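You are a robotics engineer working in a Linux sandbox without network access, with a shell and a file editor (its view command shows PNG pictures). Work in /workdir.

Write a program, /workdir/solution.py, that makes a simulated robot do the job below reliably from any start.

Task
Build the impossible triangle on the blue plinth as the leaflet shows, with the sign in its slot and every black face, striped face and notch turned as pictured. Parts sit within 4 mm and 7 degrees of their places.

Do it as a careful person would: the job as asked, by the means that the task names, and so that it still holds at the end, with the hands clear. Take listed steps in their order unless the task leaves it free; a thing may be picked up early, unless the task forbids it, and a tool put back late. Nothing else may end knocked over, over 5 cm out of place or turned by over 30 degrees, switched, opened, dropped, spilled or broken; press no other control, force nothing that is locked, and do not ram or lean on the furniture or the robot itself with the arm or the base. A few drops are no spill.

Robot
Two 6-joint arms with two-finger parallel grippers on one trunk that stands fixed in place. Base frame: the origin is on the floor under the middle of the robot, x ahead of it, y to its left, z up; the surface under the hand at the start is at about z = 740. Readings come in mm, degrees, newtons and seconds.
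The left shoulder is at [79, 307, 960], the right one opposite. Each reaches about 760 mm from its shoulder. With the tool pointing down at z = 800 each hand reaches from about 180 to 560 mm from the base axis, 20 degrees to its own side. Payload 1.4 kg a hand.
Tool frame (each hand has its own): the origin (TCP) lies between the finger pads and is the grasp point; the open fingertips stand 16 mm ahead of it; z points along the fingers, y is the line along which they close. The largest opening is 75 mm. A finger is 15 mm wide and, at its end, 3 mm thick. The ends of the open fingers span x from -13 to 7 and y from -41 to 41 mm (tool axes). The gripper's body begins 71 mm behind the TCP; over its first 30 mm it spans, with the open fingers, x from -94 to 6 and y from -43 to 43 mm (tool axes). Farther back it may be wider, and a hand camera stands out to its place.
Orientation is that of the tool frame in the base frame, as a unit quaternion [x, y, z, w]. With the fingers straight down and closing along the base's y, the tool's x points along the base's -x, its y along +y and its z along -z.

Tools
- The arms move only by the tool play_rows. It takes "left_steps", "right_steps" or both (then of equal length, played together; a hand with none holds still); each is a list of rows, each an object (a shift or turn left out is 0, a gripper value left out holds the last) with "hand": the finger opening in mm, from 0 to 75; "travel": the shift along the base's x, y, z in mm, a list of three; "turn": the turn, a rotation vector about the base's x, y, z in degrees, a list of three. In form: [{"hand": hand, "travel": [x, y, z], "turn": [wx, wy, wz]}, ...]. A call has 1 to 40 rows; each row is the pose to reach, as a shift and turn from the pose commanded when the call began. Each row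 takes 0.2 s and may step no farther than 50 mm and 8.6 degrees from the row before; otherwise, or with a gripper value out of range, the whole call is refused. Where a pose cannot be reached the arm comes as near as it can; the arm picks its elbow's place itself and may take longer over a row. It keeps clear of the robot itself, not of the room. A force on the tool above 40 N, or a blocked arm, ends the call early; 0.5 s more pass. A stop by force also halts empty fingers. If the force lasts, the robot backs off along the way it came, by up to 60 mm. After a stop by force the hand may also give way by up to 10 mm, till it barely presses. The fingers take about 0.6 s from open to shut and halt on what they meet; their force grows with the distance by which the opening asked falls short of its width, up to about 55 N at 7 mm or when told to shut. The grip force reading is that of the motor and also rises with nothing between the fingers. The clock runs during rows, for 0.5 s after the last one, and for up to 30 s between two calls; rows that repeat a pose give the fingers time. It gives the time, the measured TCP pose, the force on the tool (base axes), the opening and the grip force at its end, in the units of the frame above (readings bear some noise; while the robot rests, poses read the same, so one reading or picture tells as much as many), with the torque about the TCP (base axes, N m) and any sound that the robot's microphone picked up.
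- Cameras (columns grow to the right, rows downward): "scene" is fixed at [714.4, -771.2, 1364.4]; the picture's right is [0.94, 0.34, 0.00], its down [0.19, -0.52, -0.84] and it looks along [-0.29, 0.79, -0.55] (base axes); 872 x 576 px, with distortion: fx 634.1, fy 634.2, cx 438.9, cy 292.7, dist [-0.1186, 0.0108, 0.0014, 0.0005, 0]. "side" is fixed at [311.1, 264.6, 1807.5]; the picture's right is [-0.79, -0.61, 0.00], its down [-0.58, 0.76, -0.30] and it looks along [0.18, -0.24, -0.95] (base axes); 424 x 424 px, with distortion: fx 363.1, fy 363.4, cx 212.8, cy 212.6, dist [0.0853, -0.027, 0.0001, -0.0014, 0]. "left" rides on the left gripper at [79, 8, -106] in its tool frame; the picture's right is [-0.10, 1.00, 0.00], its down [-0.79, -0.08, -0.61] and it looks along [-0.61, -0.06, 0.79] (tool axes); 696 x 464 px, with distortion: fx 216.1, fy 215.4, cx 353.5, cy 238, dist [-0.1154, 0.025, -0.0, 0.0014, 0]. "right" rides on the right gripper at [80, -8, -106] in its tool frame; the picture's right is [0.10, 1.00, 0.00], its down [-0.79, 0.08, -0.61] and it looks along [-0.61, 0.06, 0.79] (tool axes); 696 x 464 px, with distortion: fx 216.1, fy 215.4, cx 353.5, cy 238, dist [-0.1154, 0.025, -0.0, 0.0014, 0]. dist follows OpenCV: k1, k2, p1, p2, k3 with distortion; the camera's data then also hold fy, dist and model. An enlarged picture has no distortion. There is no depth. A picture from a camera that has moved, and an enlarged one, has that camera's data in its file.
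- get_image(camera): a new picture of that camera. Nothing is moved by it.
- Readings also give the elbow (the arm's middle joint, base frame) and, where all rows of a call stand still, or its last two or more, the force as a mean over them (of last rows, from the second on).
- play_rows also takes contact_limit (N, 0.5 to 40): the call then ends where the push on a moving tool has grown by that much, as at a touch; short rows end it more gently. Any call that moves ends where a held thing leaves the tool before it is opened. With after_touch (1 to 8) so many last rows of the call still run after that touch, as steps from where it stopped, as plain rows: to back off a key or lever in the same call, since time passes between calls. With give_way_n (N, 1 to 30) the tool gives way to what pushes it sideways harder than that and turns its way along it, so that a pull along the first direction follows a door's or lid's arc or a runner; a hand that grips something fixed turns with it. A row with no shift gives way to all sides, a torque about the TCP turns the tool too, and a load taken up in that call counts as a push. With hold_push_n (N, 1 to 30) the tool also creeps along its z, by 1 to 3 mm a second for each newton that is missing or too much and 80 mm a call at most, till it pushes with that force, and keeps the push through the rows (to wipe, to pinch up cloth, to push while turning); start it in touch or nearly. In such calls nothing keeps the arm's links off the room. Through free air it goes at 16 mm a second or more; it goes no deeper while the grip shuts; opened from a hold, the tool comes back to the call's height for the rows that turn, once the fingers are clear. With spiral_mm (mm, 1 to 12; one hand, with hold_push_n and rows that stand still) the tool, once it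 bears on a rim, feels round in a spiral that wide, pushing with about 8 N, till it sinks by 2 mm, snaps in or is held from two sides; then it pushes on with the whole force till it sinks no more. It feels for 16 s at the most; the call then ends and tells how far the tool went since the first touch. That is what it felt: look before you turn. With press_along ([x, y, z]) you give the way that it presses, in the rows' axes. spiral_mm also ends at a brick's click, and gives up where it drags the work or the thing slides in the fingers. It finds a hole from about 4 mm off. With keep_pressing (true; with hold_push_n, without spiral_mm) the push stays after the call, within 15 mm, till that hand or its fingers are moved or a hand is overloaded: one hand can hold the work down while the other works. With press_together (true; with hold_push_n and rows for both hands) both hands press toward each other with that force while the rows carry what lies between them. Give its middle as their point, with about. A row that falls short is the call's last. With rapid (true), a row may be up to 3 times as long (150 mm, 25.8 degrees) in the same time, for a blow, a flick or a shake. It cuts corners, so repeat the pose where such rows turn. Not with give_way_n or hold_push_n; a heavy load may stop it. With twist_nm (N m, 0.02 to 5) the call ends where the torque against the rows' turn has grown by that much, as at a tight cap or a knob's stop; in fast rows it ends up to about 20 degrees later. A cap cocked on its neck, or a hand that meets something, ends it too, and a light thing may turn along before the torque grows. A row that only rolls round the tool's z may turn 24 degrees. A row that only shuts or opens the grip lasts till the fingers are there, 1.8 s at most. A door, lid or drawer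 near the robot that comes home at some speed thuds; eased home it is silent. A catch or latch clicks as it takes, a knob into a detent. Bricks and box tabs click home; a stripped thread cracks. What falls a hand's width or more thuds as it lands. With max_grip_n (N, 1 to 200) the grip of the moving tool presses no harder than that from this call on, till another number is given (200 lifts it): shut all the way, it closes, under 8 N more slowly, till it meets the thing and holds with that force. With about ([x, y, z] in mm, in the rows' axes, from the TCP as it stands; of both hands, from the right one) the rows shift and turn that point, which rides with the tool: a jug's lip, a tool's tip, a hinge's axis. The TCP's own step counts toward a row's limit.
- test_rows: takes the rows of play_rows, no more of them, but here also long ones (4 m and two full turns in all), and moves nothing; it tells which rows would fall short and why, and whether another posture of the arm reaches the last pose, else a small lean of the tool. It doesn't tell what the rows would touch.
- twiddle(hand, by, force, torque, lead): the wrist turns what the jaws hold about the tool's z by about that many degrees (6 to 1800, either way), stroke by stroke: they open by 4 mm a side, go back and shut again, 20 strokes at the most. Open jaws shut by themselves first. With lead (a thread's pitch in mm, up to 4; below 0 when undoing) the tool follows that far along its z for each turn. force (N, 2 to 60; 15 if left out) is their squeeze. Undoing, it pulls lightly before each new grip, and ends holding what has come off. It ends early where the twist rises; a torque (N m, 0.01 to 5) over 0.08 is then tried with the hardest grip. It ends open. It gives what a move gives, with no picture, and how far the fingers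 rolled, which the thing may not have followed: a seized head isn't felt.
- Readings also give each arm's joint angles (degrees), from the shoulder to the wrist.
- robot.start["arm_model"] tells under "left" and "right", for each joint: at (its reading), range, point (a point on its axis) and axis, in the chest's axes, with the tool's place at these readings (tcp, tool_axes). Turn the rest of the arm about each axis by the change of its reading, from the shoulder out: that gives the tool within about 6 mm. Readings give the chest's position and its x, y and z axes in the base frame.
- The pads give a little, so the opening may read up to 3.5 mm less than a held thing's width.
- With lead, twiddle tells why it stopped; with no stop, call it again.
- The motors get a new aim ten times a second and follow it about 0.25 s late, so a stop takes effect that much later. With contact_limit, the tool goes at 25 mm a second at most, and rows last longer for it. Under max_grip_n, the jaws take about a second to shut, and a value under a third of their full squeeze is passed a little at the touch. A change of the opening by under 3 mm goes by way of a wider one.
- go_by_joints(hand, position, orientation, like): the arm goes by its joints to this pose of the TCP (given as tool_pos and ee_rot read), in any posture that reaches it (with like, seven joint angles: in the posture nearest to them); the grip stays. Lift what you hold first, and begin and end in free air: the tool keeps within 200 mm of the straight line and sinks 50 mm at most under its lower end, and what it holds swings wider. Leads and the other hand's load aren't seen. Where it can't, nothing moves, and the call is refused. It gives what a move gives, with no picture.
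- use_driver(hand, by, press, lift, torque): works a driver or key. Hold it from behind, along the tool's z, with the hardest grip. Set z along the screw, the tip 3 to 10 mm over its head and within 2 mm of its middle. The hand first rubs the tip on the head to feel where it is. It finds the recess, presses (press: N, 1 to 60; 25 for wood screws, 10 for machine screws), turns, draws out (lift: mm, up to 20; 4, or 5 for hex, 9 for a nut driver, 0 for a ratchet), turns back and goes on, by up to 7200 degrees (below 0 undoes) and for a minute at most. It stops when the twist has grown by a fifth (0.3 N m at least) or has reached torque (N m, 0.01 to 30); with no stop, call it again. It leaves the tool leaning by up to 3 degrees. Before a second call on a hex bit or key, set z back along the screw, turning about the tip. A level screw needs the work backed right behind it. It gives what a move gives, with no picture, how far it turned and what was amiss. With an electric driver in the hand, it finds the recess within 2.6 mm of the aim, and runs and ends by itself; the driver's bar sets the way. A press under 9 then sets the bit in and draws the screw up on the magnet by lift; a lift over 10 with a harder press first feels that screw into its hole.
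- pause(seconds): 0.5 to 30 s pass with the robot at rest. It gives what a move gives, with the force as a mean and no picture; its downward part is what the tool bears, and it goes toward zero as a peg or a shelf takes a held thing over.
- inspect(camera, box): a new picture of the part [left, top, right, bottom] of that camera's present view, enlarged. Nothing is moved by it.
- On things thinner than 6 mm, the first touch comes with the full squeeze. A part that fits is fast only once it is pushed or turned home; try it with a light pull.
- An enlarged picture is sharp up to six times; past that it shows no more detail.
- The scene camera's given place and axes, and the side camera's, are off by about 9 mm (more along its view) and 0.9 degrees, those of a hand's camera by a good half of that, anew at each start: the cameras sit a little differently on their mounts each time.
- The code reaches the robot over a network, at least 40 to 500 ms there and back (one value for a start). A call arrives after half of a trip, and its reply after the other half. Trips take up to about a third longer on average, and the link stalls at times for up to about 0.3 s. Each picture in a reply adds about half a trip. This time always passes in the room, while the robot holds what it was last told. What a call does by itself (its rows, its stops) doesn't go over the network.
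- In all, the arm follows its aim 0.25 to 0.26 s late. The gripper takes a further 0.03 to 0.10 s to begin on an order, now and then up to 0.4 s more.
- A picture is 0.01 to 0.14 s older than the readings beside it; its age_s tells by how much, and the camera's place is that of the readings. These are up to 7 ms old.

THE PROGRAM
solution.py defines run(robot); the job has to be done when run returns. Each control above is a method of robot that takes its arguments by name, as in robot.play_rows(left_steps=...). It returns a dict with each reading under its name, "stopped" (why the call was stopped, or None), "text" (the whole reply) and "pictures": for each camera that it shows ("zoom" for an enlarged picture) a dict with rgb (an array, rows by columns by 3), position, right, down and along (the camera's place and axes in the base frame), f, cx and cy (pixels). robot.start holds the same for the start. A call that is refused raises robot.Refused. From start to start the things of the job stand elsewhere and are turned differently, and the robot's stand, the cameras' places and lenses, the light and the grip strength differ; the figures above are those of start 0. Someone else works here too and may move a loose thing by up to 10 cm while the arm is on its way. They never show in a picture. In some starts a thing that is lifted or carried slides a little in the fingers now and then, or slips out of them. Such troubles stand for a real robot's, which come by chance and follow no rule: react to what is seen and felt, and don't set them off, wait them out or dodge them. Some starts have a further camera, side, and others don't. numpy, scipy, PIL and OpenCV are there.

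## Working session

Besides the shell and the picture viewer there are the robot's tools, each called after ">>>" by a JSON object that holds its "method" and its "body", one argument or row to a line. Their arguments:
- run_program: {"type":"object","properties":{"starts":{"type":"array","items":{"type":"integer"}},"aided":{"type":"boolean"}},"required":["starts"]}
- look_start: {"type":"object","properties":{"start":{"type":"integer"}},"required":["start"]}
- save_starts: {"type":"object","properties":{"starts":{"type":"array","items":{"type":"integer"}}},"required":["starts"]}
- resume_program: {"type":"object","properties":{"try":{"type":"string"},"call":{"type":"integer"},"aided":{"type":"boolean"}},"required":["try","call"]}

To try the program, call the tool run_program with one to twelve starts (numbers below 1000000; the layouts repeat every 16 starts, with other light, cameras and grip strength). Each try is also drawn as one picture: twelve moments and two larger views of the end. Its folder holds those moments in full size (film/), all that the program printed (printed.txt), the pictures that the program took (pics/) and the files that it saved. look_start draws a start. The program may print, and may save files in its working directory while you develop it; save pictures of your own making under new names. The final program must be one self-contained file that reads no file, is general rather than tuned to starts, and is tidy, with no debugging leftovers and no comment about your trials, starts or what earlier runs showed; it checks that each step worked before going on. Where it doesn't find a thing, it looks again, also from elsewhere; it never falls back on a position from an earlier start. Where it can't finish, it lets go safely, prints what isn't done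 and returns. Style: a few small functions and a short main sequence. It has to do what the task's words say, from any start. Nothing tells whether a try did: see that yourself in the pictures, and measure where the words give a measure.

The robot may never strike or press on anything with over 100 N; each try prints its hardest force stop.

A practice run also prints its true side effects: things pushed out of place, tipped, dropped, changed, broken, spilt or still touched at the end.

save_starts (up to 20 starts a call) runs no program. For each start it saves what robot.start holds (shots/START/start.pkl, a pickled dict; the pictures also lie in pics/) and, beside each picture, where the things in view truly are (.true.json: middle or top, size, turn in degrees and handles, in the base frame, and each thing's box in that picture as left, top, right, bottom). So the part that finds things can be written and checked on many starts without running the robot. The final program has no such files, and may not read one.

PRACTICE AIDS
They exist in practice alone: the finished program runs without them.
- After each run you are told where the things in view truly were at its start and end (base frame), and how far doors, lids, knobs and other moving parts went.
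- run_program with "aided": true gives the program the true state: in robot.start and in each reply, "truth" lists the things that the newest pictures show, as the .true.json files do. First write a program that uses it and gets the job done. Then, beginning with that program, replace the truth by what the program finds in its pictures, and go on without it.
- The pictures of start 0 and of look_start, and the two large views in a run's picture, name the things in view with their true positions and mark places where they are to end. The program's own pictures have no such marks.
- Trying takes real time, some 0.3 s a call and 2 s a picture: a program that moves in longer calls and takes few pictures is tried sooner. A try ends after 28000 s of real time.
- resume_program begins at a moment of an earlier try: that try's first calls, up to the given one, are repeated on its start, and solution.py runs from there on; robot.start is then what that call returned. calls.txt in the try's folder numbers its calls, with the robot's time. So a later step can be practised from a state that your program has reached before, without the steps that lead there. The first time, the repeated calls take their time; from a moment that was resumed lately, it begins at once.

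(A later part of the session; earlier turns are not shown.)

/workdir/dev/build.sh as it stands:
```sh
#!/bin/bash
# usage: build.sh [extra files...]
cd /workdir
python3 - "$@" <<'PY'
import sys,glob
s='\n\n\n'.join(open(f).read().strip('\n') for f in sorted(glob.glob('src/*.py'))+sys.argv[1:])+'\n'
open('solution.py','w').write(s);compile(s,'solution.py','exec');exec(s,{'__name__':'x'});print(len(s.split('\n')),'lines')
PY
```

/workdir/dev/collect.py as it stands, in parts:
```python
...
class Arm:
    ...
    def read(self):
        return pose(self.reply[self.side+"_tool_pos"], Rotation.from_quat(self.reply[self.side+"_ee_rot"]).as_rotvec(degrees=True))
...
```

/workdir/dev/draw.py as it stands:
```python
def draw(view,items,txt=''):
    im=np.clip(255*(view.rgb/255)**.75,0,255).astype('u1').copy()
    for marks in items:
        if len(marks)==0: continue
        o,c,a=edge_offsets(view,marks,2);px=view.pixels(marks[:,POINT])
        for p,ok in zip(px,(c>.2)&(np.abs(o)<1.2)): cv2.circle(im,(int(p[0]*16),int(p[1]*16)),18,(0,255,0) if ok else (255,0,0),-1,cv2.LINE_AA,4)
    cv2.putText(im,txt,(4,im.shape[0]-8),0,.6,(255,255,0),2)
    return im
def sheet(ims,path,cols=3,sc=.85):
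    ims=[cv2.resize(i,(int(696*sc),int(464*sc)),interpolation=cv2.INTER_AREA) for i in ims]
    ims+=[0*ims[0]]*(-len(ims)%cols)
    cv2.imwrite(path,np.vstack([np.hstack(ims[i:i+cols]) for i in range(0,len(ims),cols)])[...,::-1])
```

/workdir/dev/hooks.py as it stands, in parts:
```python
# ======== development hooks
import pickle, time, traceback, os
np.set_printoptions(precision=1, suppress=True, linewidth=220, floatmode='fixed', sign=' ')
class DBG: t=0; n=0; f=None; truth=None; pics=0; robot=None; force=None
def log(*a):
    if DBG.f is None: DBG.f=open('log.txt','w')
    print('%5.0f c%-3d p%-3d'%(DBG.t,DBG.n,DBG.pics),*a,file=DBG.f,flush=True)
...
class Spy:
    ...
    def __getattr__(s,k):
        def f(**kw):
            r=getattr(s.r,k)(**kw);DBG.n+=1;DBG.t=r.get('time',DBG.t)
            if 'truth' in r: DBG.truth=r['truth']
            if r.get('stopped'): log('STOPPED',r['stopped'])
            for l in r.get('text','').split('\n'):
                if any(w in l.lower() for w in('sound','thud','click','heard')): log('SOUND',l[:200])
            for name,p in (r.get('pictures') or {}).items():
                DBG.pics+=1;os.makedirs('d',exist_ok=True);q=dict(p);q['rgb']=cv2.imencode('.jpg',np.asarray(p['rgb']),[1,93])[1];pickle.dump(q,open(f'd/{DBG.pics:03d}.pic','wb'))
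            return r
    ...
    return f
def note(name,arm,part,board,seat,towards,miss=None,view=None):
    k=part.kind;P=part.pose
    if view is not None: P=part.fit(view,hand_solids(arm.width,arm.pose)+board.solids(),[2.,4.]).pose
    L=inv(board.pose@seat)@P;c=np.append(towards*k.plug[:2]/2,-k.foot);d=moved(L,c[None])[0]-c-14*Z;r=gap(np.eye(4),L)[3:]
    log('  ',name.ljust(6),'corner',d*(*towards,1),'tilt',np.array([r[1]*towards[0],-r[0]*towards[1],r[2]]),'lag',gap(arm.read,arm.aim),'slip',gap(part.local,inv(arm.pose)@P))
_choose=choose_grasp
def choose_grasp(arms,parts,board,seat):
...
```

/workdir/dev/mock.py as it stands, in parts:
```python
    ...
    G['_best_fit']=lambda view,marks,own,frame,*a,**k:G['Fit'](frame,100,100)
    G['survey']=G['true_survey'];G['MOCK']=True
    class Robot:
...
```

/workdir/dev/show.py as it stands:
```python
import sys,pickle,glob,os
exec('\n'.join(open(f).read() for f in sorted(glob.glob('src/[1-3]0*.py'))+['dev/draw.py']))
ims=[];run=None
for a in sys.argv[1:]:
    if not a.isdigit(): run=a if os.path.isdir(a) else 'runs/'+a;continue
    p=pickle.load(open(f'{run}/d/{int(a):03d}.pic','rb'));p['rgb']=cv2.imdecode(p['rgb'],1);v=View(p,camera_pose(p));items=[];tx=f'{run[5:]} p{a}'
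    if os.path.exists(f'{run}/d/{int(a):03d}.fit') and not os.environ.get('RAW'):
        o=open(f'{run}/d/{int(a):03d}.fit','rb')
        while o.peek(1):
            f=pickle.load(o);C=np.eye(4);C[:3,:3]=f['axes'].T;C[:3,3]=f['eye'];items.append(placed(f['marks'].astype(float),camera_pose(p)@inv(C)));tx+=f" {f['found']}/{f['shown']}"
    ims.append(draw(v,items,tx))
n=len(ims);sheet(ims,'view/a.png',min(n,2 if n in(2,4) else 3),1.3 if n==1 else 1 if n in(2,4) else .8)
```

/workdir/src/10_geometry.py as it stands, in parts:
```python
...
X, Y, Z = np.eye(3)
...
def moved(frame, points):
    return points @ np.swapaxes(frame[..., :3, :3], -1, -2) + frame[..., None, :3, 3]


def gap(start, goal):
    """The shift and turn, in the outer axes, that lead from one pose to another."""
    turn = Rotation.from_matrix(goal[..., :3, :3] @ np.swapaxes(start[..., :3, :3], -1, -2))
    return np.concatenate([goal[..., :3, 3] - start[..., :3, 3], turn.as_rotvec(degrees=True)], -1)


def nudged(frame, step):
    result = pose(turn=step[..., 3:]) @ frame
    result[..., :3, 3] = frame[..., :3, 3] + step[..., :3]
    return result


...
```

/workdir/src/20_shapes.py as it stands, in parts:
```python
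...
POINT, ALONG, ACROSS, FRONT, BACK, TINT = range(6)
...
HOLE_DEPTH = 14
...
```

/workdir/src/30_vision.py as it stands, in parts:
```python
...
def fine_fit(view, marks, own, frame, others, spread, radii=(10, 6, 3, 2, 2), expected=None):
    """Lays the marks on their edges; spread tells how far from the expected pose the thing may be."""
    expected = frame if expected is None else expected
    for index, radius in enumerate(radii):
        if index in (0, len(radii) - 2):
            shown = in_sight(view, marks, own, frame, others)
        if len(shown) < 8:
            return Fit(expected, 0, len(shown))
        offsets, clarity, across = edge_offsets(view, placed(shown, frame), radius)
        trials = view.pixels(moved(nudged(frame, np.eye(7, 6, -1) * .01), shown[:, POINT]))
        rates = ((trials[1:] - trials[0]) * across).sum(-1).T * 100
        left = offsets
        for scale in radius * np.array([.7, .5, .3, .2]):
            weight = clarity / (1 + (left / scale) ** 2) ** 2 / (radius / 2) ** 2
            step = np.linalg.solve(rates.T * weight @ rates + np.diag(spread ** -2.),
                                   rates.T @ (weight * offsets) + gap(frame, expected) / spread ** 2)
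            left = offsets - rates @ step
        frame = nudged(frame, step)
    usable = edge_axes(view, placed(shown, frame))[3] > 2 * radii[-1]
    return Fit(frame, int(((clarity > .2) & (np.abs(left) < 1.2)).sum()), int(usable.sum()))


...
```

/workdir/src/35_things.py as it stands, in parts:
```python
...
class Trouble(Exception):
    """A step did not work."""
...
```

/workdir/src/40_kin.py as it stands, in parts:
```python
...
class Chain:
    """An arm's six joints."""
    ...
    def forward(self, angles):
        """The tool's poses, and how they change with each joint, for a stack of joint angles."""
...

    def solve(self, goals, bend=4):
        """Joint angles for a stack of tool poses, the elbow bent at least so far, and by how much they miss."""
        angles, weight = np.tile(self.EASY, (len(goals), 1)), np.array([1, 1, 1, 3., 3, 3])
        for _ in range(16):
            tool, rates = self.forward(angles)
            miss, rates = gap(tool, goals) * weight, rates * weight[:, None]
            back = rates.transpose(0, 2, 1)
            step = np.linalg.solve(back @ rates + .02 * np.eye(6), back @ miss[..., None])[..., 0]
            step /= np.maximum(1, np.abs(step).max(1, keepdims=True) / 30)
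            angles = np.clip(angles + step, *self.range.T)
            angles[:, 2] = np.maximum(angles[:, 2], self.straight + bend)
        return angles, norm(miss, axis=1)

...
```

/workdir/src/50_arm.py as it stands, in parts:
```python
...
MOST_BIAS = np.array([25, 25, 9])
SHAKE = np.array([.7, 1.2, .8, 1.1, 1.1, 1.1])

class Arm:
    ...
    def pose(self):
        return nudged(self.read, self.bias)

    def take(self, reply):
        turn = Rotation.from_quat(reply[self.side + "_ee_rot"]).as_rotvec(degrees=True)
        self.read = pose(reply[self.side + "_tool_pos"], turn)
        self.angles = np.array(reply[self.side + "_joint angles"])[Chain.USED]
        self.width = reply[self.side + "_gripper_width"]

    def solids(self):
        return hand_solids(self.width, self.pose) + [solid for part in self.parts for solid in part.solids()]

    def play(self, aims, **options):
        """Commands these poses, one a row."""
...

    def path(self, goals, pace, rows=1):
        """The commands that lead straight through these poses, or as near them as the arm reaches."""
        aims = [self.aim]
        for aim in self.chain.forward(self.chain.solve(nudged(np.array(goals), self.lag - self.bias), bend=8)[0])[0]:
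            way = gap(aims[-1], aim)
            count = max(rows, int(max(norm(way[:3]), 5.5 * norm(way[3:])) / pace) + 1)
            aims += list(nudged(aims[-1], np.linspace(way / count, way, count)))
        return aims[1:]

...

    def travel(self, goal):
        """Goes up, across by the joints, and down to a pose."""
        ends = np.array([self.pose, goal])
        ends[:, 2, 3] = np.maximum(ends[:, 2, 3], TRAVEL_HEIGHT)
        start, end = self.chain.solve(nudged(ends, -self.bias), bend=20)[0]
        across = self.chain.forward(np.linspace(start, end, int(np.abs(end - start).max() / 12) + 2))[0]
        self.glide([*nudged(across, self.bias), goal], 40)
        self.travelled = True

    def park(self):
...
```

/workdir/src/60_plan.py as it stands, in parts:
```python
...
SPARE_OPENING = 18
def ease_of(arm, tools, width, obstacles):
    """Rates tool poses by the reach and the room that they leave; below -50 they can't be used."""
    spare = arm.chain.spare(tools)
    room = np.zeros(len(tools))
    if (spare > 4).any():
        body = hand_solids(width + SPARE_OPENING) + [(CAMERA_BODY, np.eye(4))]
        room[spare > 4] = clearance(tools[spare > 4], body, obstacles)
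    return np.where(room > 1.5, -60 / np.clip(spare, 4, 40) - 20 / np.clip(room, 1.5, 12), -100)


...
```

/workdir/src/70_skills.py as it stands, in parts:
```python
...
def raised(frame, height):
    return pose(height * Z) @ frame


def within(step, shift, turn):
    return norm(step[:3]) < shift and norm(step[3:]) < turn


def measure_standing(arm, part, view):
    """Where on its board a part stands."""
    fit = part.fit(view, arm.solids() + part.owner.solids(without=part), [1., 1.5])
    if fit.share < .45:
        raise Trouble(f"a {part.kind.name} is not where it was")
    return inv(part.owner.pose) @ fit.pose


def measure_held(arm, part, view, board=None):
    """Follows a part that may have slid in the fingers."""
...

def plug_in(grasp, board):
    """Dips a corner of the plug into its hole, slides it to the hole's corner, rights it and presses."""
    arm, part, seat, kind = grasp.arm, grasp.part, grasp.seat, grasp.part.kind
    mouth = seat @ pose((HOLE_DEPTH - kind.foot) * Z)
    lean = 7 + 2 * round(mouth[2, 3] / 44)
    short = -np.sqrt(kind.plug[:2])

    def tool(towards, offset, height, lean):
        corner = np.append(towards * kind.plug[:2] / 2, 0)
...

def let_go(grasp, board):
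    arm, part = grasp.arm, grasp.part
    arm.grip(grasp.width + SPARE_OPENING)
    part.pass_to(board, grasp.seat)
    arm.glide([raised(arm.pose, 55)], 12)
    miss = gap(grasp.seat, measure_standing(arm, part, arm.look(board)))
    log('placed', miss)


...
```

```bash
cd /workdir && for s in 0 2 6 7 12; do echo == $s; grep -n -m14 -E "GRASP|held|hover|press|fit (192|[0-9]+ )" runs/013_start$s/log.txt | sed -E 's/ +/ /g; s/\[ /[/g' | cut -c1-150; done; python3 dev/show.py 013_start0 5 7 013_start7 5 7
```

```text
== 0
1: 2 c2 p1 fit 118 109 117 0.93 [4.8 -2.5 -8.4 -0.1 -0.6 -0.1]
2: 5 c4 p2 fit 118 112 118 0.95 [-3.8 -2.3 4.9 -0.4 0.6 0.2]
3: 5 c4 p2 GRASP sign right merit -13.1 lean 25 w 50.0 from [609.6 -284.7 768.0] to [48.0 66.0 4.0] cpu 0.3
4: 10 c6 p3 fit 1592 196 207 0.95 [-1.1 0.5 -0.7 -0.6 1.8 -0.1]
5: 10 c6 p3 fit 288 40 40 1.00 [0.6 0.2 -0.5 0.1 -0.1 -0.0]
6: 14 c8 p4 fit 1592 180 202 0.89 [-0.5 -1.4 -0.2 -0.1 0.1 -0.1]
8: 18 c10 p5 fit 1592 169 200 0.84 [-0.1 0.4 0.1 -0.0 -0.1 0.0]
10: 20 c12 p6 fit 1592 158 195 0.81 [-0.0 0.1 -0.0 0.1 -0.0 0.1]
11: 20 c12 p6 fit 288 27 28 0.96 [-0.7 -0.0 -2.3 1.1 -0.1 0.8]
12: 20 c12 p6 held 49.0 [1.1 -0.2 1.3 -1.3 -0.5 -0.4]
13: 29 c15 p7 fit 754 145 145 1.00 [1.1 -4.2 1.5 -0.4 -0.2 0.6]
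14: 29 c15 p7 fit 288 26 60 0.43 [0.6 -0.5 -0.3 -0.4 -0.1 -0.1]
15: 29 c15 p7 fit 288 53 58 0.91 [2.3 -1.6 0.3 -8.4 -7.1 -3.0]
16: 34 c17 p8 fit 754 136 136 1.00 [-0.5 0.2 -0.5 -0.0 0.1 -0.1]
== 2
1: 1 c2 p1 fit 118 104 118 0.88 [-0.0 1.2 -3.4 0.2 0.3 0.0]
2: 4 c4 p2 fit 118 113 117 0.97 [1.9 0.1 -7.0 -0.1 0.5 -0.0]
3: 4 c4 p2 GRASP sign right merit -13.2 lean 35 w 6.0 from [591.0 -328.2 768.0] to [48.0 66.0 4.0] cpu 0.3
4: 9 c6 p3 fit 1592 324 386 0.84 [4.2 -0.9 -0.4 -1.4 -1.6 0.3]
5: 9 c6 p3 fit 288 58 58 1.00 [0.2 0.3 0.1 -0.1 0.0 0.0]
6: 12 c8 p4 fit 1592 222 268 0.83 [-0.8 -1.4 0.1 0.3 0.3 -0.2]
8: 15 c10 p5 fit 1592 206 237 0.87 [0.1 1.1 -0.5 -0.1 -0.1 0.1]
10: 16 c12 p6 fit 1592 189 239 0.79 [-0.1 -0.1 0.2 -0.0 -0.1 -0.0]
11: 16 c12 p6 fit 288 27 32 0.84 [0.8 -0.3 0.3 0.4 0.3 0.9]
12: 16 c12 p6 held 5.1 [1.9 0.5 2.0 -1.1 0.1 -0.3]
13: 22 c15 p7 fit 754 264 264 1.00 [0.6 8.0 4.7 1.6 -0.6 -0.5]
14: 22 c15 p7 fit 288 34 45 0.76 [0.2 -0.2 0.0 -0.0 0.0 0.1]
15: 22 c15 p7 fit 288 37 45 0.82 [-0.4 -1.0 0.9 -2.4 2.9 -0.3]
16: 26 c17 p8 fit 754 224 232 0.97 [1.2 -0.7 2.1 0.1 -0.1 -0.2]
== 6
1: 1 c2 p1 fit 118 118 118 1.00 [3.4 -2.0 -1.7 0.2 0.2 -0.1]
2: 4 c4 p2 fit 118 114 118 0.97 [-6.9 -8.1 6.0 0.1 0.3 0.1]
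3: 4 c4 p2 GRASP sign right merit -11.5 lean 15 w 50.0 from [571.9 -302.4 768.0] to [48.0 66.0 4.0] cpu 0.3
4: 8 c6 p3 fit 1592 199 204 0.98 [6.7 -0.1 -0.3 0.5 -2.6 0.9]
5: 8 c6 p3 fit 288 40 40 1.00 [0.7 -0.0 -0.5 -0.0 -0.2 -0.1]
6: 11 c8 p4 fit 1592 194 207 0.94 [-1.1 -1.2 -0.2 -0.2 0.2 -0.1]
8: 14 c10 p5 fit 1592 189 207 0.91 [0.1 0.5 0.0 0.0 0.0 0.0]
10: 15 c12 p6 fit 1592 182 206 0.88 [0.0 -0.0 -0.1 -0.0 -0.1 -0.0]
11: 15 c12 p6 fit 288 20 22 0.91 [-0.0 -0.0 -0.0 0.2 0.0 -0.1]
12: 15 c12 p6 held 49.0 [-0.3 1.4 -1.1 -0.3 -0.1 0.1]
13: 23 c15 p7 fit 754 160 160 1.00 [-4.4 8.0 3.9 1.3 0.7 0.7]
14: 23 c15 p7 fit 288 30 52 0.58 [-0.7 -0.9 0.0 -1.2 -0.6 0.4]
15: 23 c15 p7 fit 288 52 52 1.00 [-0.8 -1.4 0.4 -4.4 -2.0 -0.3]
16: 27 c17 p8 fit 754 137 137 1.00 [0.6 -1.0 -0.1 0.0 -0.1 -0.1]
== 7
1: 3 c2 p1 fit 118 117 118 0.99 [1.7 -3.1 1.6 0.4 0.5 0.3]
2: 6 c4 p2 fit 118 117 118 0.99 [-3.8 -5.5 -0.1 0.1 -0.0 0.9]
3: 6 c4 p2 GRASP sign right merit -13.1 lean 20 w 6.0 from [461.5 -209.7 768.0] to [48.0 66.0 4.0] cpu 0.2
4: 12 c6 p3 fit 1592 337 393 0.86 [-13.3 -3.8 4.8 -1.4 7.4 -2.0]
5: 12 c6 p3 fit 288 58 58 1.00 [-0.0 -0.0 0.0 -0.2 -0.0 0.0]
6: 16 c8 p4 fit 1592 286 328 0.87 [-0.2 -1.1 3.9 -0.2 0.1 -0.2]
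8: 18 c10 p5 fit 1592 279 337 0.83 [-0.0 0.4 0.1 0.0 0.0 0.0]
10: 21 c12 p6 fit 1592 307 345 0.89 [0.4 -0.3 -0.3 -0.0 -0.1 -0.0]
12: 22 c14 p7 fit 1592 306 345 0.89 [0.2 0.0 0.1 -0.0 -0.0 0.0]
13: 22 c14 p7 fit 288 32 32 1.00 [0.0 -0.0 -0.0 -0.1 -0.0 0.1]
14: 22 c14 p7 held 5.0 [0.2 -0.1 -1.1 0.2 0.1 -0.3]
15: 30 c17 p8 fit 754 279 279 1.00 [18.1 -2.1 -3.1 -0.3 -2.0 -0.5]
16: 30 c17 p8 fit 288 44 46 0.96 [0.0 0.0 -0.0 0.1 0.0 -0.0]
17: 30 c17 p8 fit 288 42 42 1.00 [1.4 0.4 0.2 -1.5 3.4 -1.2]
== 12
1: 2 c2 p1 fit 118 117 117 1.00 [6.3 0.3 -9.0 0.5 0.3 -0.0]
2: 5 c4 p2 fit 118 114 118 0.97 [6.3 -4.0 -6.4 0.0 0.3 0.1]
3: 5 c4 p2 GRASP sign right merit -12.1 lean 20 w 6.0 from [504.8 -302.4 768.0] to [48.0 66.0 4.0] cpu 0.4
4: 11 c6 p3 fit 1592 302 365 0.83 [-7.1 -5.6 3.2 -1.3 3.2 3.8]
5: 11 c6 p3 fit 288 58 58 1.00 [-0.0 0.1 0.0 0.3 0.1 -0.1]
6: 15 c8 p4 fit 1592 192 249 0.77 [0.1 -0.1 0.5 -0.1 0.2 -0.0]
8: 18 c10 p5 fit 1592 205 260 0.79 [-0.0 0.1 0.2 0.1 0.0 0.0]
10: 21 c12 p6 fit 1592 206 255 0.81 [-0.0 0.1 -0.1 -0.0 -0.1 0.0]
11: 21 c12 p6 fit 288 32 32 1.00 [-0.0 -0.0 -0.0 0.1 -0.2 -0.2]
12: 21 c12 p6 held 5.2 [1.7 0.0 0.5 -0.1 0.1 0.0]
13: 30 c15 p7 fit 754 270 270 1.00 [14.4 -1.0 -2.0 -0.6 -3.4 0.1]
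14: 30 c15 p7 fit 288 43 46 0.93 [-0.0 0.0 -0.0 0.0 -0.0 -0.0]
15: 30 c15 p7 fit 288 44 46 0.96 [0.2 0.4 1.2 1.3 -0.9 -0.1]
16: 34 c17 p8 fit 754 216 225 0.96 [1.3 -0.8 0.2 -0.2 -0.1 -0.3]
```

View /workdir/view/a.png

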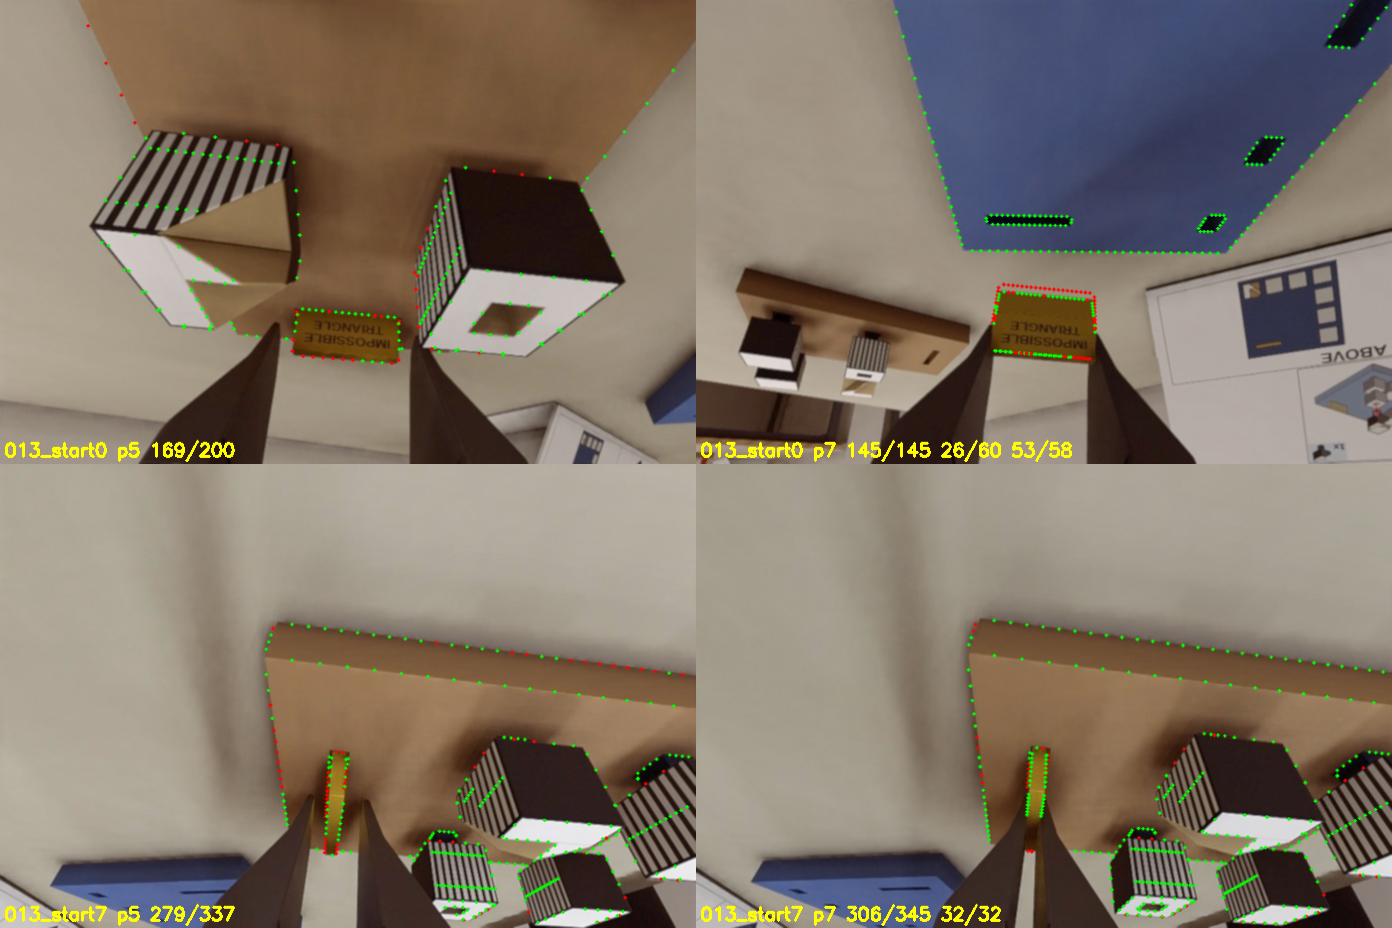

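```bash
cd /workdir && python3 - <<'E'
import re
def sub(f,a,b,n=1):
    s=open(f).read();assert s.count(a)>=1,(f,a);open(f,'w').write(s.replace(a,b))
f='src/50_arm.py';s=open(f).read()
i=s.index('    def path(');j=s.index('    def travel(')
s=s[:i]+'''    def path(self, goals, pace, rows=1, forces=0):
        """The commands that lead straight through these poses, with these forces (N) at the held part's foot."""
        angles = self.chain.solve(nudged(np.array(goals), self.lag - self.bias))[0]
        tools, rates = self.chain.forward(angles)
        foot = sum((moved(part.local, -part.kind.foot * Z[None])[0] for part in self.parts), np.zeros(3))
        forces = np.broadcast_to(forces, (len(goals), 3))
        loads = np.hstack([forces, np.radians(np.cross(tools[:, :3, :3] @ foot, forces))])
        aims = [self.aim]
        for aim in self.chain.forward(self.chain.bent(angles + (loads[:, None] @ rates)[:, 0] / STIFFNESS))[0]:
            way = gap(aims[-1], aim)
            count = max(rows, int(max(norm(way[:3]), 5.5 * norm(way[3:])) / pace) + 1)
            aims += list(nudged(aims[-1], np.linspace(way / count, way, count)))
        return aims[1:]

    def glide(self, goals, pace=20):
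        aims = self.path(goals, pace)
        self.play(aims + aims[-1:])

    def push(self, goals, forces=0, rows=4, fade=2, shake=.6):
        """Aims at these poses while shaking the joints a little, so that their friction lets go."""
        aims = self.path(goals, 10, rows, forces)
        angles = self.chain.solve(np.array(aims + aims[-1:] * fade))[0]
        wiggles = SHAKE * list(itertools.product((-1, 1), repeat=6))
        wiggle = wiggles[norm(wiggles @ self.chain.forward(angles)[1][-1].T * [1, 1, 1, 2, 2, 2], axis=1).argmin()]
        left = np.arange(len(angles))[::-1]
        angles += np.outer(np.clip((left - 1) / fade, 0, 1) * (-1) ** left * shake, wiggle)
        self.play(self.chain.forward(angles)[0])

    def ease(self, goals, rows=3):
        """Goes through free air to within a millimetre or two, and notes how far it trails its command."""
        self.push(goals, rows=rows, fade=7, shake=1.)
        self.lag += .7 * (gap(self.read, self.aim) - self.lag)

'''+s[j:]
s=s.replace("SHAKE = np","STIFFNESS = np.array([80, 80, 80, 10, 10, 10]) * 1000 * np.radians(1) ** 2\nSHAKE = np")
s=s.replace("""        self.angles = np.array(reply[self.side + "_joint angles"])[Chain.USED]\n""","")
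s=s.replace("start, end = self.chain.solve(nudged(ends, -self.bias), bend=20)[0]","start, end = self.chain.solve(nudged(ends, -self.bias))[0]")
s=s.replace("""goal], 40)
""","""goal], 40)
        self.lag += .3 * (gap(self.read, self.aim) - self.lag)
""")
open(f,'w').write(s)
f='src/40_kin.py'
sub(f,'''    def solve(self, goals, bend=4):
        """Joint angles for a stack of tool poses, the elbow bent at least so far, and by how much they miss."""''','''    def bent(self, angles):
        """The nearest joint angles that are in range and don't stretch the elbow out."""
        return np.clip(angles, np.where(np.arange(6) == 2, self.straight + 14, self.range[:, 0]), self.range[:, 1])

    def solve(self, goals):
        """Joint angles for a stack of tool poses, and by how much they miss."""''')
sub(f,'''            angles = np.clip(angles + step, *self.range.T)
            angles[:, 2] = np.maximum(angles[:, 2], self.straight + bend)
''','''            angles = self.bent(angles + step)
''')
f='src/70_skills.py';s=open(f).read()
i=s.index('def plug_in(');j=s.index('def let_go(')
s=s[:i]+'''class Plugging:
    """Dips a corner of the held plug into its hole, slides it to the hole's corner, rights it and presses."""

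    def __init__(self, grasp, board, towards):
        self.arm, self.part, self.seat, self.board = grasp.arm, grasp.part, grasp.seat, board
        kind, self.signs = grasp.part.kind, np.append(towards, 1)
        self.mouth = grasp.seat @ pose((HOLE_DEPTH - kind.foot) * Z)
        self.below = [part for part in board.parts if norm(raised(part.local, 16)[:3, 3] - self.mouth[:3, 3]) < 9]
        self.size = kind.plug[:2]
        self.corner = np.append(towards * self.size / 2, 0)
        self.tilt = 18 / np.cbrt(self.size) + self.mouth[2, 3] / 20
        self.short = -.5 - self.size / 3.5

    def tool(self, offset, height, tilt):
        """The hand's pose with the plug's corner so far from the hole's, and with that share of the tilt."""
        towards = self.signs[:2]
        tipped = pose(self.corner + (*(towards * offset), height), np.cross(Z, (*(towards * self.tilt * tilt), 0)))
        return self.board.pose @ self.mouth @ tipped @ pose(self.part.kind.foot * Z - self.corner) @ inv(self.part.local)

    def push(self, *stages, **options):
        """Each stage has an offset, a height, a share of the tilt, and a force towards the corner and upwards."""
        forces = [(self.board.pose @ self.mouth)[:3, :3] @ (self.signs * stage[3]) for stage in stages]
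        self.arm.push([self.tool(*stage[:3]) for stage in stages], forces, **options)

    def look(self):
        """Where the plug's leading edge is from the hole's corner, and how high its corner stands."""
        view = self.arm.look(self.board)
        measure_held(self.arm, self.part, view, self.board)
        mouth = self.mouth
        for part in self.below:
            mouth = measure_standing(self.arm, part, view) @ inv(part.local) @ mouth
        local = inv(self.board.pose @ mouth) @ self.part.pose @ pose(-self.part.kind.foot * Z)
        *offset, height = (moved(local, self.corner[None])[0] - self.corner) * self.signs
        return offset - min(height, 0) * local[:2, 2] * self.signs[:2], height

    def land(self):
        self.arm.ease([self.tool(self.short, height, 1) for height in (35, 7)], rows=4)
        for _ in range(3):
            offset, height = self.look()
            if within(gap(self.arm.pose, self.tool(self.short, 7, 1)) * [1, 1, .4, 1, 1, 1], 2, 2):
                break
            self.arm.ease([self.tool(self.short, 7, 1)], rows=2)
        self.push((self.short, -1, 1, 0), (self.short, -1, 1, -2 * Z), rows=3, shake=.8)

    def slide(self):
        for effort in (1.3, 1.8, 2.3, 2.8, 0):
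            offset, height = self.look()
            there = np.abs(offset) < .4 + self.size / 16
            if there.all() and height < -.5:
                return True
            if not effort or ((offset > 0) & ~there).any() or (offset < -self.size).any():
                return False
            self.push((0, -2, 1, (*np.where(there, .6, effort), -2.5 - (height > 0))), rows=5)

    def press(self):
        self.push((0, -4, 1, (1, 1, -4)), (0, -10, -.1, (.7, .7, -4)), (0, -14, -.3, -6 * Z), (0, -14, .2, -6 * Z),
                  (0, -14, 0, -2 * Z), rows=3, fade=4)
        return self.look()[1] < -10


def plug_in(grasp, board):
    arm = grasp.arm
    arm.travel(raised(board.pose @ grasp.seat @ inv(grasp.part.local), 70))
    measure_held(arm, grasp.part, arm.look(board))
    ways = [Plugging(grasp, board, np.array(towards)) for towards in itertools.product((-1, 1), repeat=2)]
    merits = ease_of(arm, np.array([way.tool(0, 0, 1) for way in ways]), grasp.width - SPARE_OPENING, board.solids())
    for _ in range(8):
        way = ways[merits.argmax()]
        merits[merits.argmax()] -= 1
        way.land()
        if way.slide() and way.press():
            return
        arm.push([raised(arm.pose, 30)])
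    raise Trouble(f"the {grasp.part.kind.name} does not go in")


'''+s[j:]
s=re.sub(r"\n +log\(.*","",s)
s=s.replace("    miss = gap(grasp.seat, measure_standing(arm, part, arm.look(board)))","    return gap(grasp.seat, measure_standing(arm, part, arm.look(board)))")
open(f,'w').write(s)
f='dev/hooks.py';s=open(f).read()
i=s.index('def note(');j=s.index('_choose=')
s=s[:i]+'''def after(owner,name,fn):
    old=owner[name] if isinstance(owner,dict) else getattr(owner,name)
    def new(*a,**k):
        r=old(*a,**k);fn(r,*a,**k);return r
    owner.__setitem__(name,new) if isinstance(owner,dict) else setattr(owner,name,new)
def _note(r,w):
    arm=w.arm;t=gap(np.eye(4),inv(w.board.pose@w.seat)@w.part.pose)[3:];q=arm.chain.solve(np.array([arm.read,arm.aim]))[0]
    log('  ',sys._getframe(2).f_code.co_name.ljust(6),'c',np.append(*r),'tilt',np.array([t[1]*w.signs[0],-t[0]*w.signs[1],t[2]]),'dq',(q[1]-q[0])[:5],'elb %.0f'%DBG.elbow.get(arm.side,0))
after(Plugging,'look',_note)
def _way(r,w):
    d=(w.board.pose@w.mouth)[:3,:3]@(w.signs*[1,1,0]);z=w.tool(0,0,0)[:3,0]
    log('  WAY',w.signs[:2],'outward %.0f'%(-d[:2]@z[:2]/norm(z[:2])))
after(Plugging,'land',_way)
after(globals(),'let_go',lambda r,*a:log('placed',r))
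after(globals(),'take_hold',lambda r,g:log('  held',g.arm.width,gap(inv(g.hold),g.part.local)))
after(globals(),'drag',lambda r,g,b,goal:log('dragged',gap(b.pose,goal)))
'''+s[j:]
s=s.replace("import pickle,","import sys, pickle,").replace("force=None","elbow={}")
s=s.replace("            if 'truth' in r:","            DBG.elbow.update({a:r[a+'_joint angles'][3] for a in('left','right') if a+'_joint angles' in r})\n            if 'truth' in r:")
open(f,'w').write(s)
sub('src/60_plan.py',"-60 / np.clip(spare, 4, 40)","-150 / np.clip(spare, 4, 60)")
E
dev/build.sh dev/hooks.py && time python3 dev/mock.py 0 && grep -v fit /tmp/mock0/log.txt | head -40
```

```text
869 lines
EXC Trouble('the sign does not go in') 117.39999999999999
    4 c4   p2   GRASP sign right merit -16.6 lean 35 w 50.0 from [ 609.6 -284.7  768.0] to [ 48.0  66.0   4.0] cpu 0.2
   15 c10  p5     held 50.0 [-0.0  0.0  0.0  0.0  0.0 -0.0]
   29 c15  p7      land   c [-14.8  -2.2   7.0] tilt [ 4.9  9.9  0.0] dq [ 0.0 -0.0  0.0 -0.0  0.0] elb 66
   32 c16  p7     WAY [ 1 -1] outward -1
   32 c17  p8      slide  c [ -7.2   4.0 -10.9] tilt [ 3.3  8.6  0.4] dq [-0.0 -0.0 -0.0  0.0  0.0] elb 67
   40 c20  p9      land   c [-14.8  -2.2   7.0] tilt [ 4.9  9.9 -0.0] dq [ 0.0  0.0 -0.0 -0.0  0.0] elb 52
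   43 c21  p9     WAY [ 1  1] outward 1
   43 c22  p10     slide  c [-7.5 -3.4 -9.5] tilt [ 3.4 10.6 -0.1] dq [-0.0 -0.0 -0.0  0.0  0.0] elb 53
   46 c24  p11     slide  c [ 21.1   7.3 -12.9] tilt [ 0.8  9.5 -0.8] dq [ 0.0 -0.0  0.0 -0.0  0.0] elb 62
   53 c27  p12     land   c [-14.8  -2.2   7.0] tilt [ 4.9  9.9 -0.0] dq [-0.0  0.0 -0.0 -0.0  0.0] elb 66
   56 c28  p12    WAY [ 1 -1] outward -1
   56 c29  p13     slide  c [ -7.2   4.0 -10.9] tilt [ 3.3  8.6  0.4] dq [-0.0 -0.0 -0.0  0.0  0.0] elb 67
   64 c32  p14     land   c [-14.8  -2.2   7.0] tilt [ 4.9  9.9 -0.0] dq [-0.0 -0.0  0.0 -0.0  0.0] elb 52
   67 c33  p14    WAY [ 1  1] outward 1
   67 c34  p15     slide  c [-7.5 -3.4 -9.5] tilt [ 3.4 10.6 -0.1] dq [-0.0 -0.0  0.0  0.0  0.0] elb 53
   70 c36  p16     slide  c [ 21.1   7.3 -12.9] tilt [ 0.8  9.5 -0.8] dq [-0.0  0.0 -0.0  0.0  0.0] elb 62
   78 c39  p17     land   c [-14.8  -2.2   7.0] tilt [ 4.9  9.9 -0.0] dq [-0.0  0.0  0.0 -0.0 -0.0] elb 66
   81 c40  p17    WAY [ 1 -1] outward -1
   81 c41  p18     slide  c [ -7.2   4.0 -10.9] tilt [ 3.3  8.6  0.4] dq [ 0.0 -0.0  0.0 -0.0 -0.0] elb 67
   89 c44  p19     land   c [-14.8  -2.2   7.0] tilt [ 4.9  9.9 -0.0] dq [ 0.0  0.0 -0.0 -0.0  0.0] elb 52
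   92 c45  p19    WAY [ 1  1] outward 1
   92 c46  p20     slide  c [-7.5 -3.4 -9.5] tilt [ 3.4 10.6 -0.1] dq [-0.0  0.0 -0.0  0.0 -0.0] elb 53
   94 c48  p21     slide  c [ 21.1   7.3 -12.9] tilt [ 0.8  9.5 -0.8] dq [-0.0  0.0 -0.0  0.0 -0.0] elb 62
  102 c51  p22     land   c [-14.8  -2.2   7.0] tilt [ 4.9  9.9 -0.0] dq [ 0.0 -0.0  0.0 -0.0 -0.0] elb 66
  105 c52  p22    WAY [ 1 -1] outward -1
  105 c53  p23     slide  c [ -7.2   4.0 -10.9] tilt [ 3.3  8.6  0.4] dq [-0.0 -0.0  0.0 -0.0  0.0] elb 67
  112 c56  p24     land   c [-14.8  -2.2   7.0] tilt [ 4.9  9.9 -0.0] dq [-0.0  0.0 -0.0  0.0  0.0] elb 57
  115 c57  p24    WAY [-1 -1] outward -1
  115 c58  p25     slide  c [-17.8   3.8 -10.6] tilt [ 5.8  8.6  0.2] dq [ 0.0 -0.0  0.0 -0.0 -0.0] elb 58
  117 c59  p25  Traceback (most recent call last):
  File "solution.py", line 867, in run
    try: _run(Spy(robot));log('END');print('ran to end, robot time',DBG.t,'real %.0f cpu %.0f'%(time.time()-t,time.process_time()))
         ~~~~^^^^^^^^^^^^
  File "solution.py", line 795, in run
    plug_in(grasp, plinth)
    ~~~~~~~^^^^^^^^^^^^^^^
  File "solution.py", line 749, in plug_in
    raise Trouble(f"the {grasp.part.kind.name} does not go in")
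x.Trouble: the sign does not go in

real	0m2.167s
user	0m2.016s
sys	0m0.166s
```

```bash
cd /workdir && sed -i "s/G\['MOCK'\]=True/G['MOCK']=True;G['STIFFNESS']*=1e6/" dev/mock.py && python3 - <<'E'
def sub(f,a,b,n=1):
    s=open(f).read();assert s.count(a)>=1,(f,a);open(f,'w').write(s.replace(a,b))
f='src/30_vision.py'
sub(f,'''        rates = ((trials[1:] - trials[0]) * across).sum(-1).T * 100
''','''        swell = np.where(shown[:, TINT].sum(1) < -.5, -1, 1)
        rates = np.vstack([((trials[1:] - trials[0]) * across).sum(-1) * 100, swell]).T
''')
sub(f,'''            step = np.linalg.solve(rates.T * weight @ rates + np.diag(spread ** -2.),
                                   rates.T @ (weight * offsets) + gap(frame, expected) / spread ** 2)
''','''            step = np.linalg.solve(rates.T * weight @ rates + np.diag([*spread ** -2., 4]),
                                   rates.T @ (weight * offsets) + [*gap(frame, expected) / spread ** 2, 0])
''')
sub(f,"frame = nudged(frame, step)","frame = nudged(frame, step[:6])")
sub(f,'''"""Lays the marks on their edges; spread tells how far from the expected pose the thing may be."""''','''"""Lays the marks on their edges, which blur may swell; spread is how far off the expected pose may be."""''')
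E
cat > dev/sub.py <<'E'
def sub(f,a,b):
    s=open(f).read();assert s.count(a)>=1,(f,a);open(f,'w').write(s.replace(a,b))
def between(f,a,b,new):
    s=open(f).read();i=s.index(a);j=s.index(b,i+1) if b else len(s);open(f,'w').write(s[:i]+new+s[j:])
E
dev/build.sh dev/hooks.py && time python3 dev/mock.py 0 2 7 && grep -hE "GRASP" /tmp/mock[027]/log.txt | cut -c1-80
```

```text
870 lines
ran to end, robot time 441.40000000000043 real 8 cpu 8
ran to end, robot time 451.60000000000053 real 8 cpu 16
ran to end, robot time 473.8000000000005 real 8 cpu 25
    4 c4   p2   GRASP sign right merit -16.6 lean 35 w 50.0 from [ 609.6 -284.7 
   45 c24  p11  GRASP socket cube left merit -9.1 lean 15 w 32.0 from [ 432.5  3
   95 c49  p22  GRASP plain cube left merit -9.0 lean 15 w 32.0 from [ 466.8  24
  133 c69  p31  GRASP plain cube left merit -11.6 lean 30 w 32.0 from [ 368.1  3
  177 c89  p40  GRASP plain cube left merit -11.1 lean 15 w 32.0 from [ 405.2  2
  218 c109 p49  GRASP plain cube left merit -10.9 lean 15 w 32.0 from [ 340.7  3
  257 c129 p58  GRASP plain cube right merit -10.9 lean 25 w 32.0 from [ 490.1 -
  303 c150 p67  GRASP plain cube right merit -10.6 lean 15 w 32.0 from [ 468.5 -
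  353 c174 p78  GRASP socket cube right merit -10.0 lean 20 w 32.0 from [ 535.1 
  393 c194 p87  GRASP notched cube right merit -33.2 lean 10 w 32.0 from [ 556.7
    5 c4   p2   GRASP sign right merit -16.3 lean 45 w 6.0 from [ 591.0 -328.2  
   45 c24  p11  GRASP socket cube left merit -9.9 lean 15 w 32.0 from [ 402.6  2
   97 c49  p22  GRASP plain cube left merit -9.0 lean 15 w 32.0 from [ 385.4  18
  138 c69  p31  GRASP plain cube right merit -10.9 lean 30 w 32.0 from [ 483.2 -
  181 c90  p40  GRASP plain cube left merit -10.4 lean 25 w 32.0 from [ 442.7  2
  224 c111 p49  GRASP plain cube left merit -10.1 lean 20 w 32.0 from [ 497.6  2
  266 c131 p58  GRASP plain cube right merit -10.7 lean 20 w 32.0 from [ 452.5 -
  310 c152 p67  GRASP plain cube left merit -11.6 lean 10 w 32.0 from [ 345.2  2
  360 c177 p78  GRASP socket cube right merit -10.2 lean 25 w 32.0 from [ 546.1 
  405 c198 p87  GRASP notched cube right merit -11.6 lean 25 w 32.0 from [ 515.5
    7 c4   p2   GRASP sign right merit -18.6 lean 25 w 6.0 from [ 461.5 -209.7  
   50 c24  p11  GRASP socket cube left merit -9.6 lean 20 w 32.0 from [ 512.2  3
  101 c49  p22  GRASP plain cube left merit -8.8 lean 15 w 32.0 from [ 417.5  29
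  139 c69  p31  GRASP plain cube left merit -10.5 lean 25 w 32.0 from [ 450.4  3
  183 c89  p40  GRASP plain cube left merit -10.4 lean 25 w 32.0 from [ 538.5  2
  220 c109 p49  GRASP plain cube left merit -10.4 lean 15 w 32.0 from [ 479.3  2
  262 c129 p58  GRASP plain cube left merit -12.8 lean 35 w 32.0 from [ 320.2 -2
  305 c149 p67  GRASP plain cube right merit -12.0 lean 15 w 32.0 from [ 334.8 -
  386 c183 p82  GRASP socket cube right merit -11.3 lean 10 w 32.0 from [ 388.7 
  424 c203 p91  GRASP notched cube right merit -13.6 lean 5 w 32.0 from [ 403.2 
real	0m25.087s
user	0m23.841s
sys	0m1.033s
```

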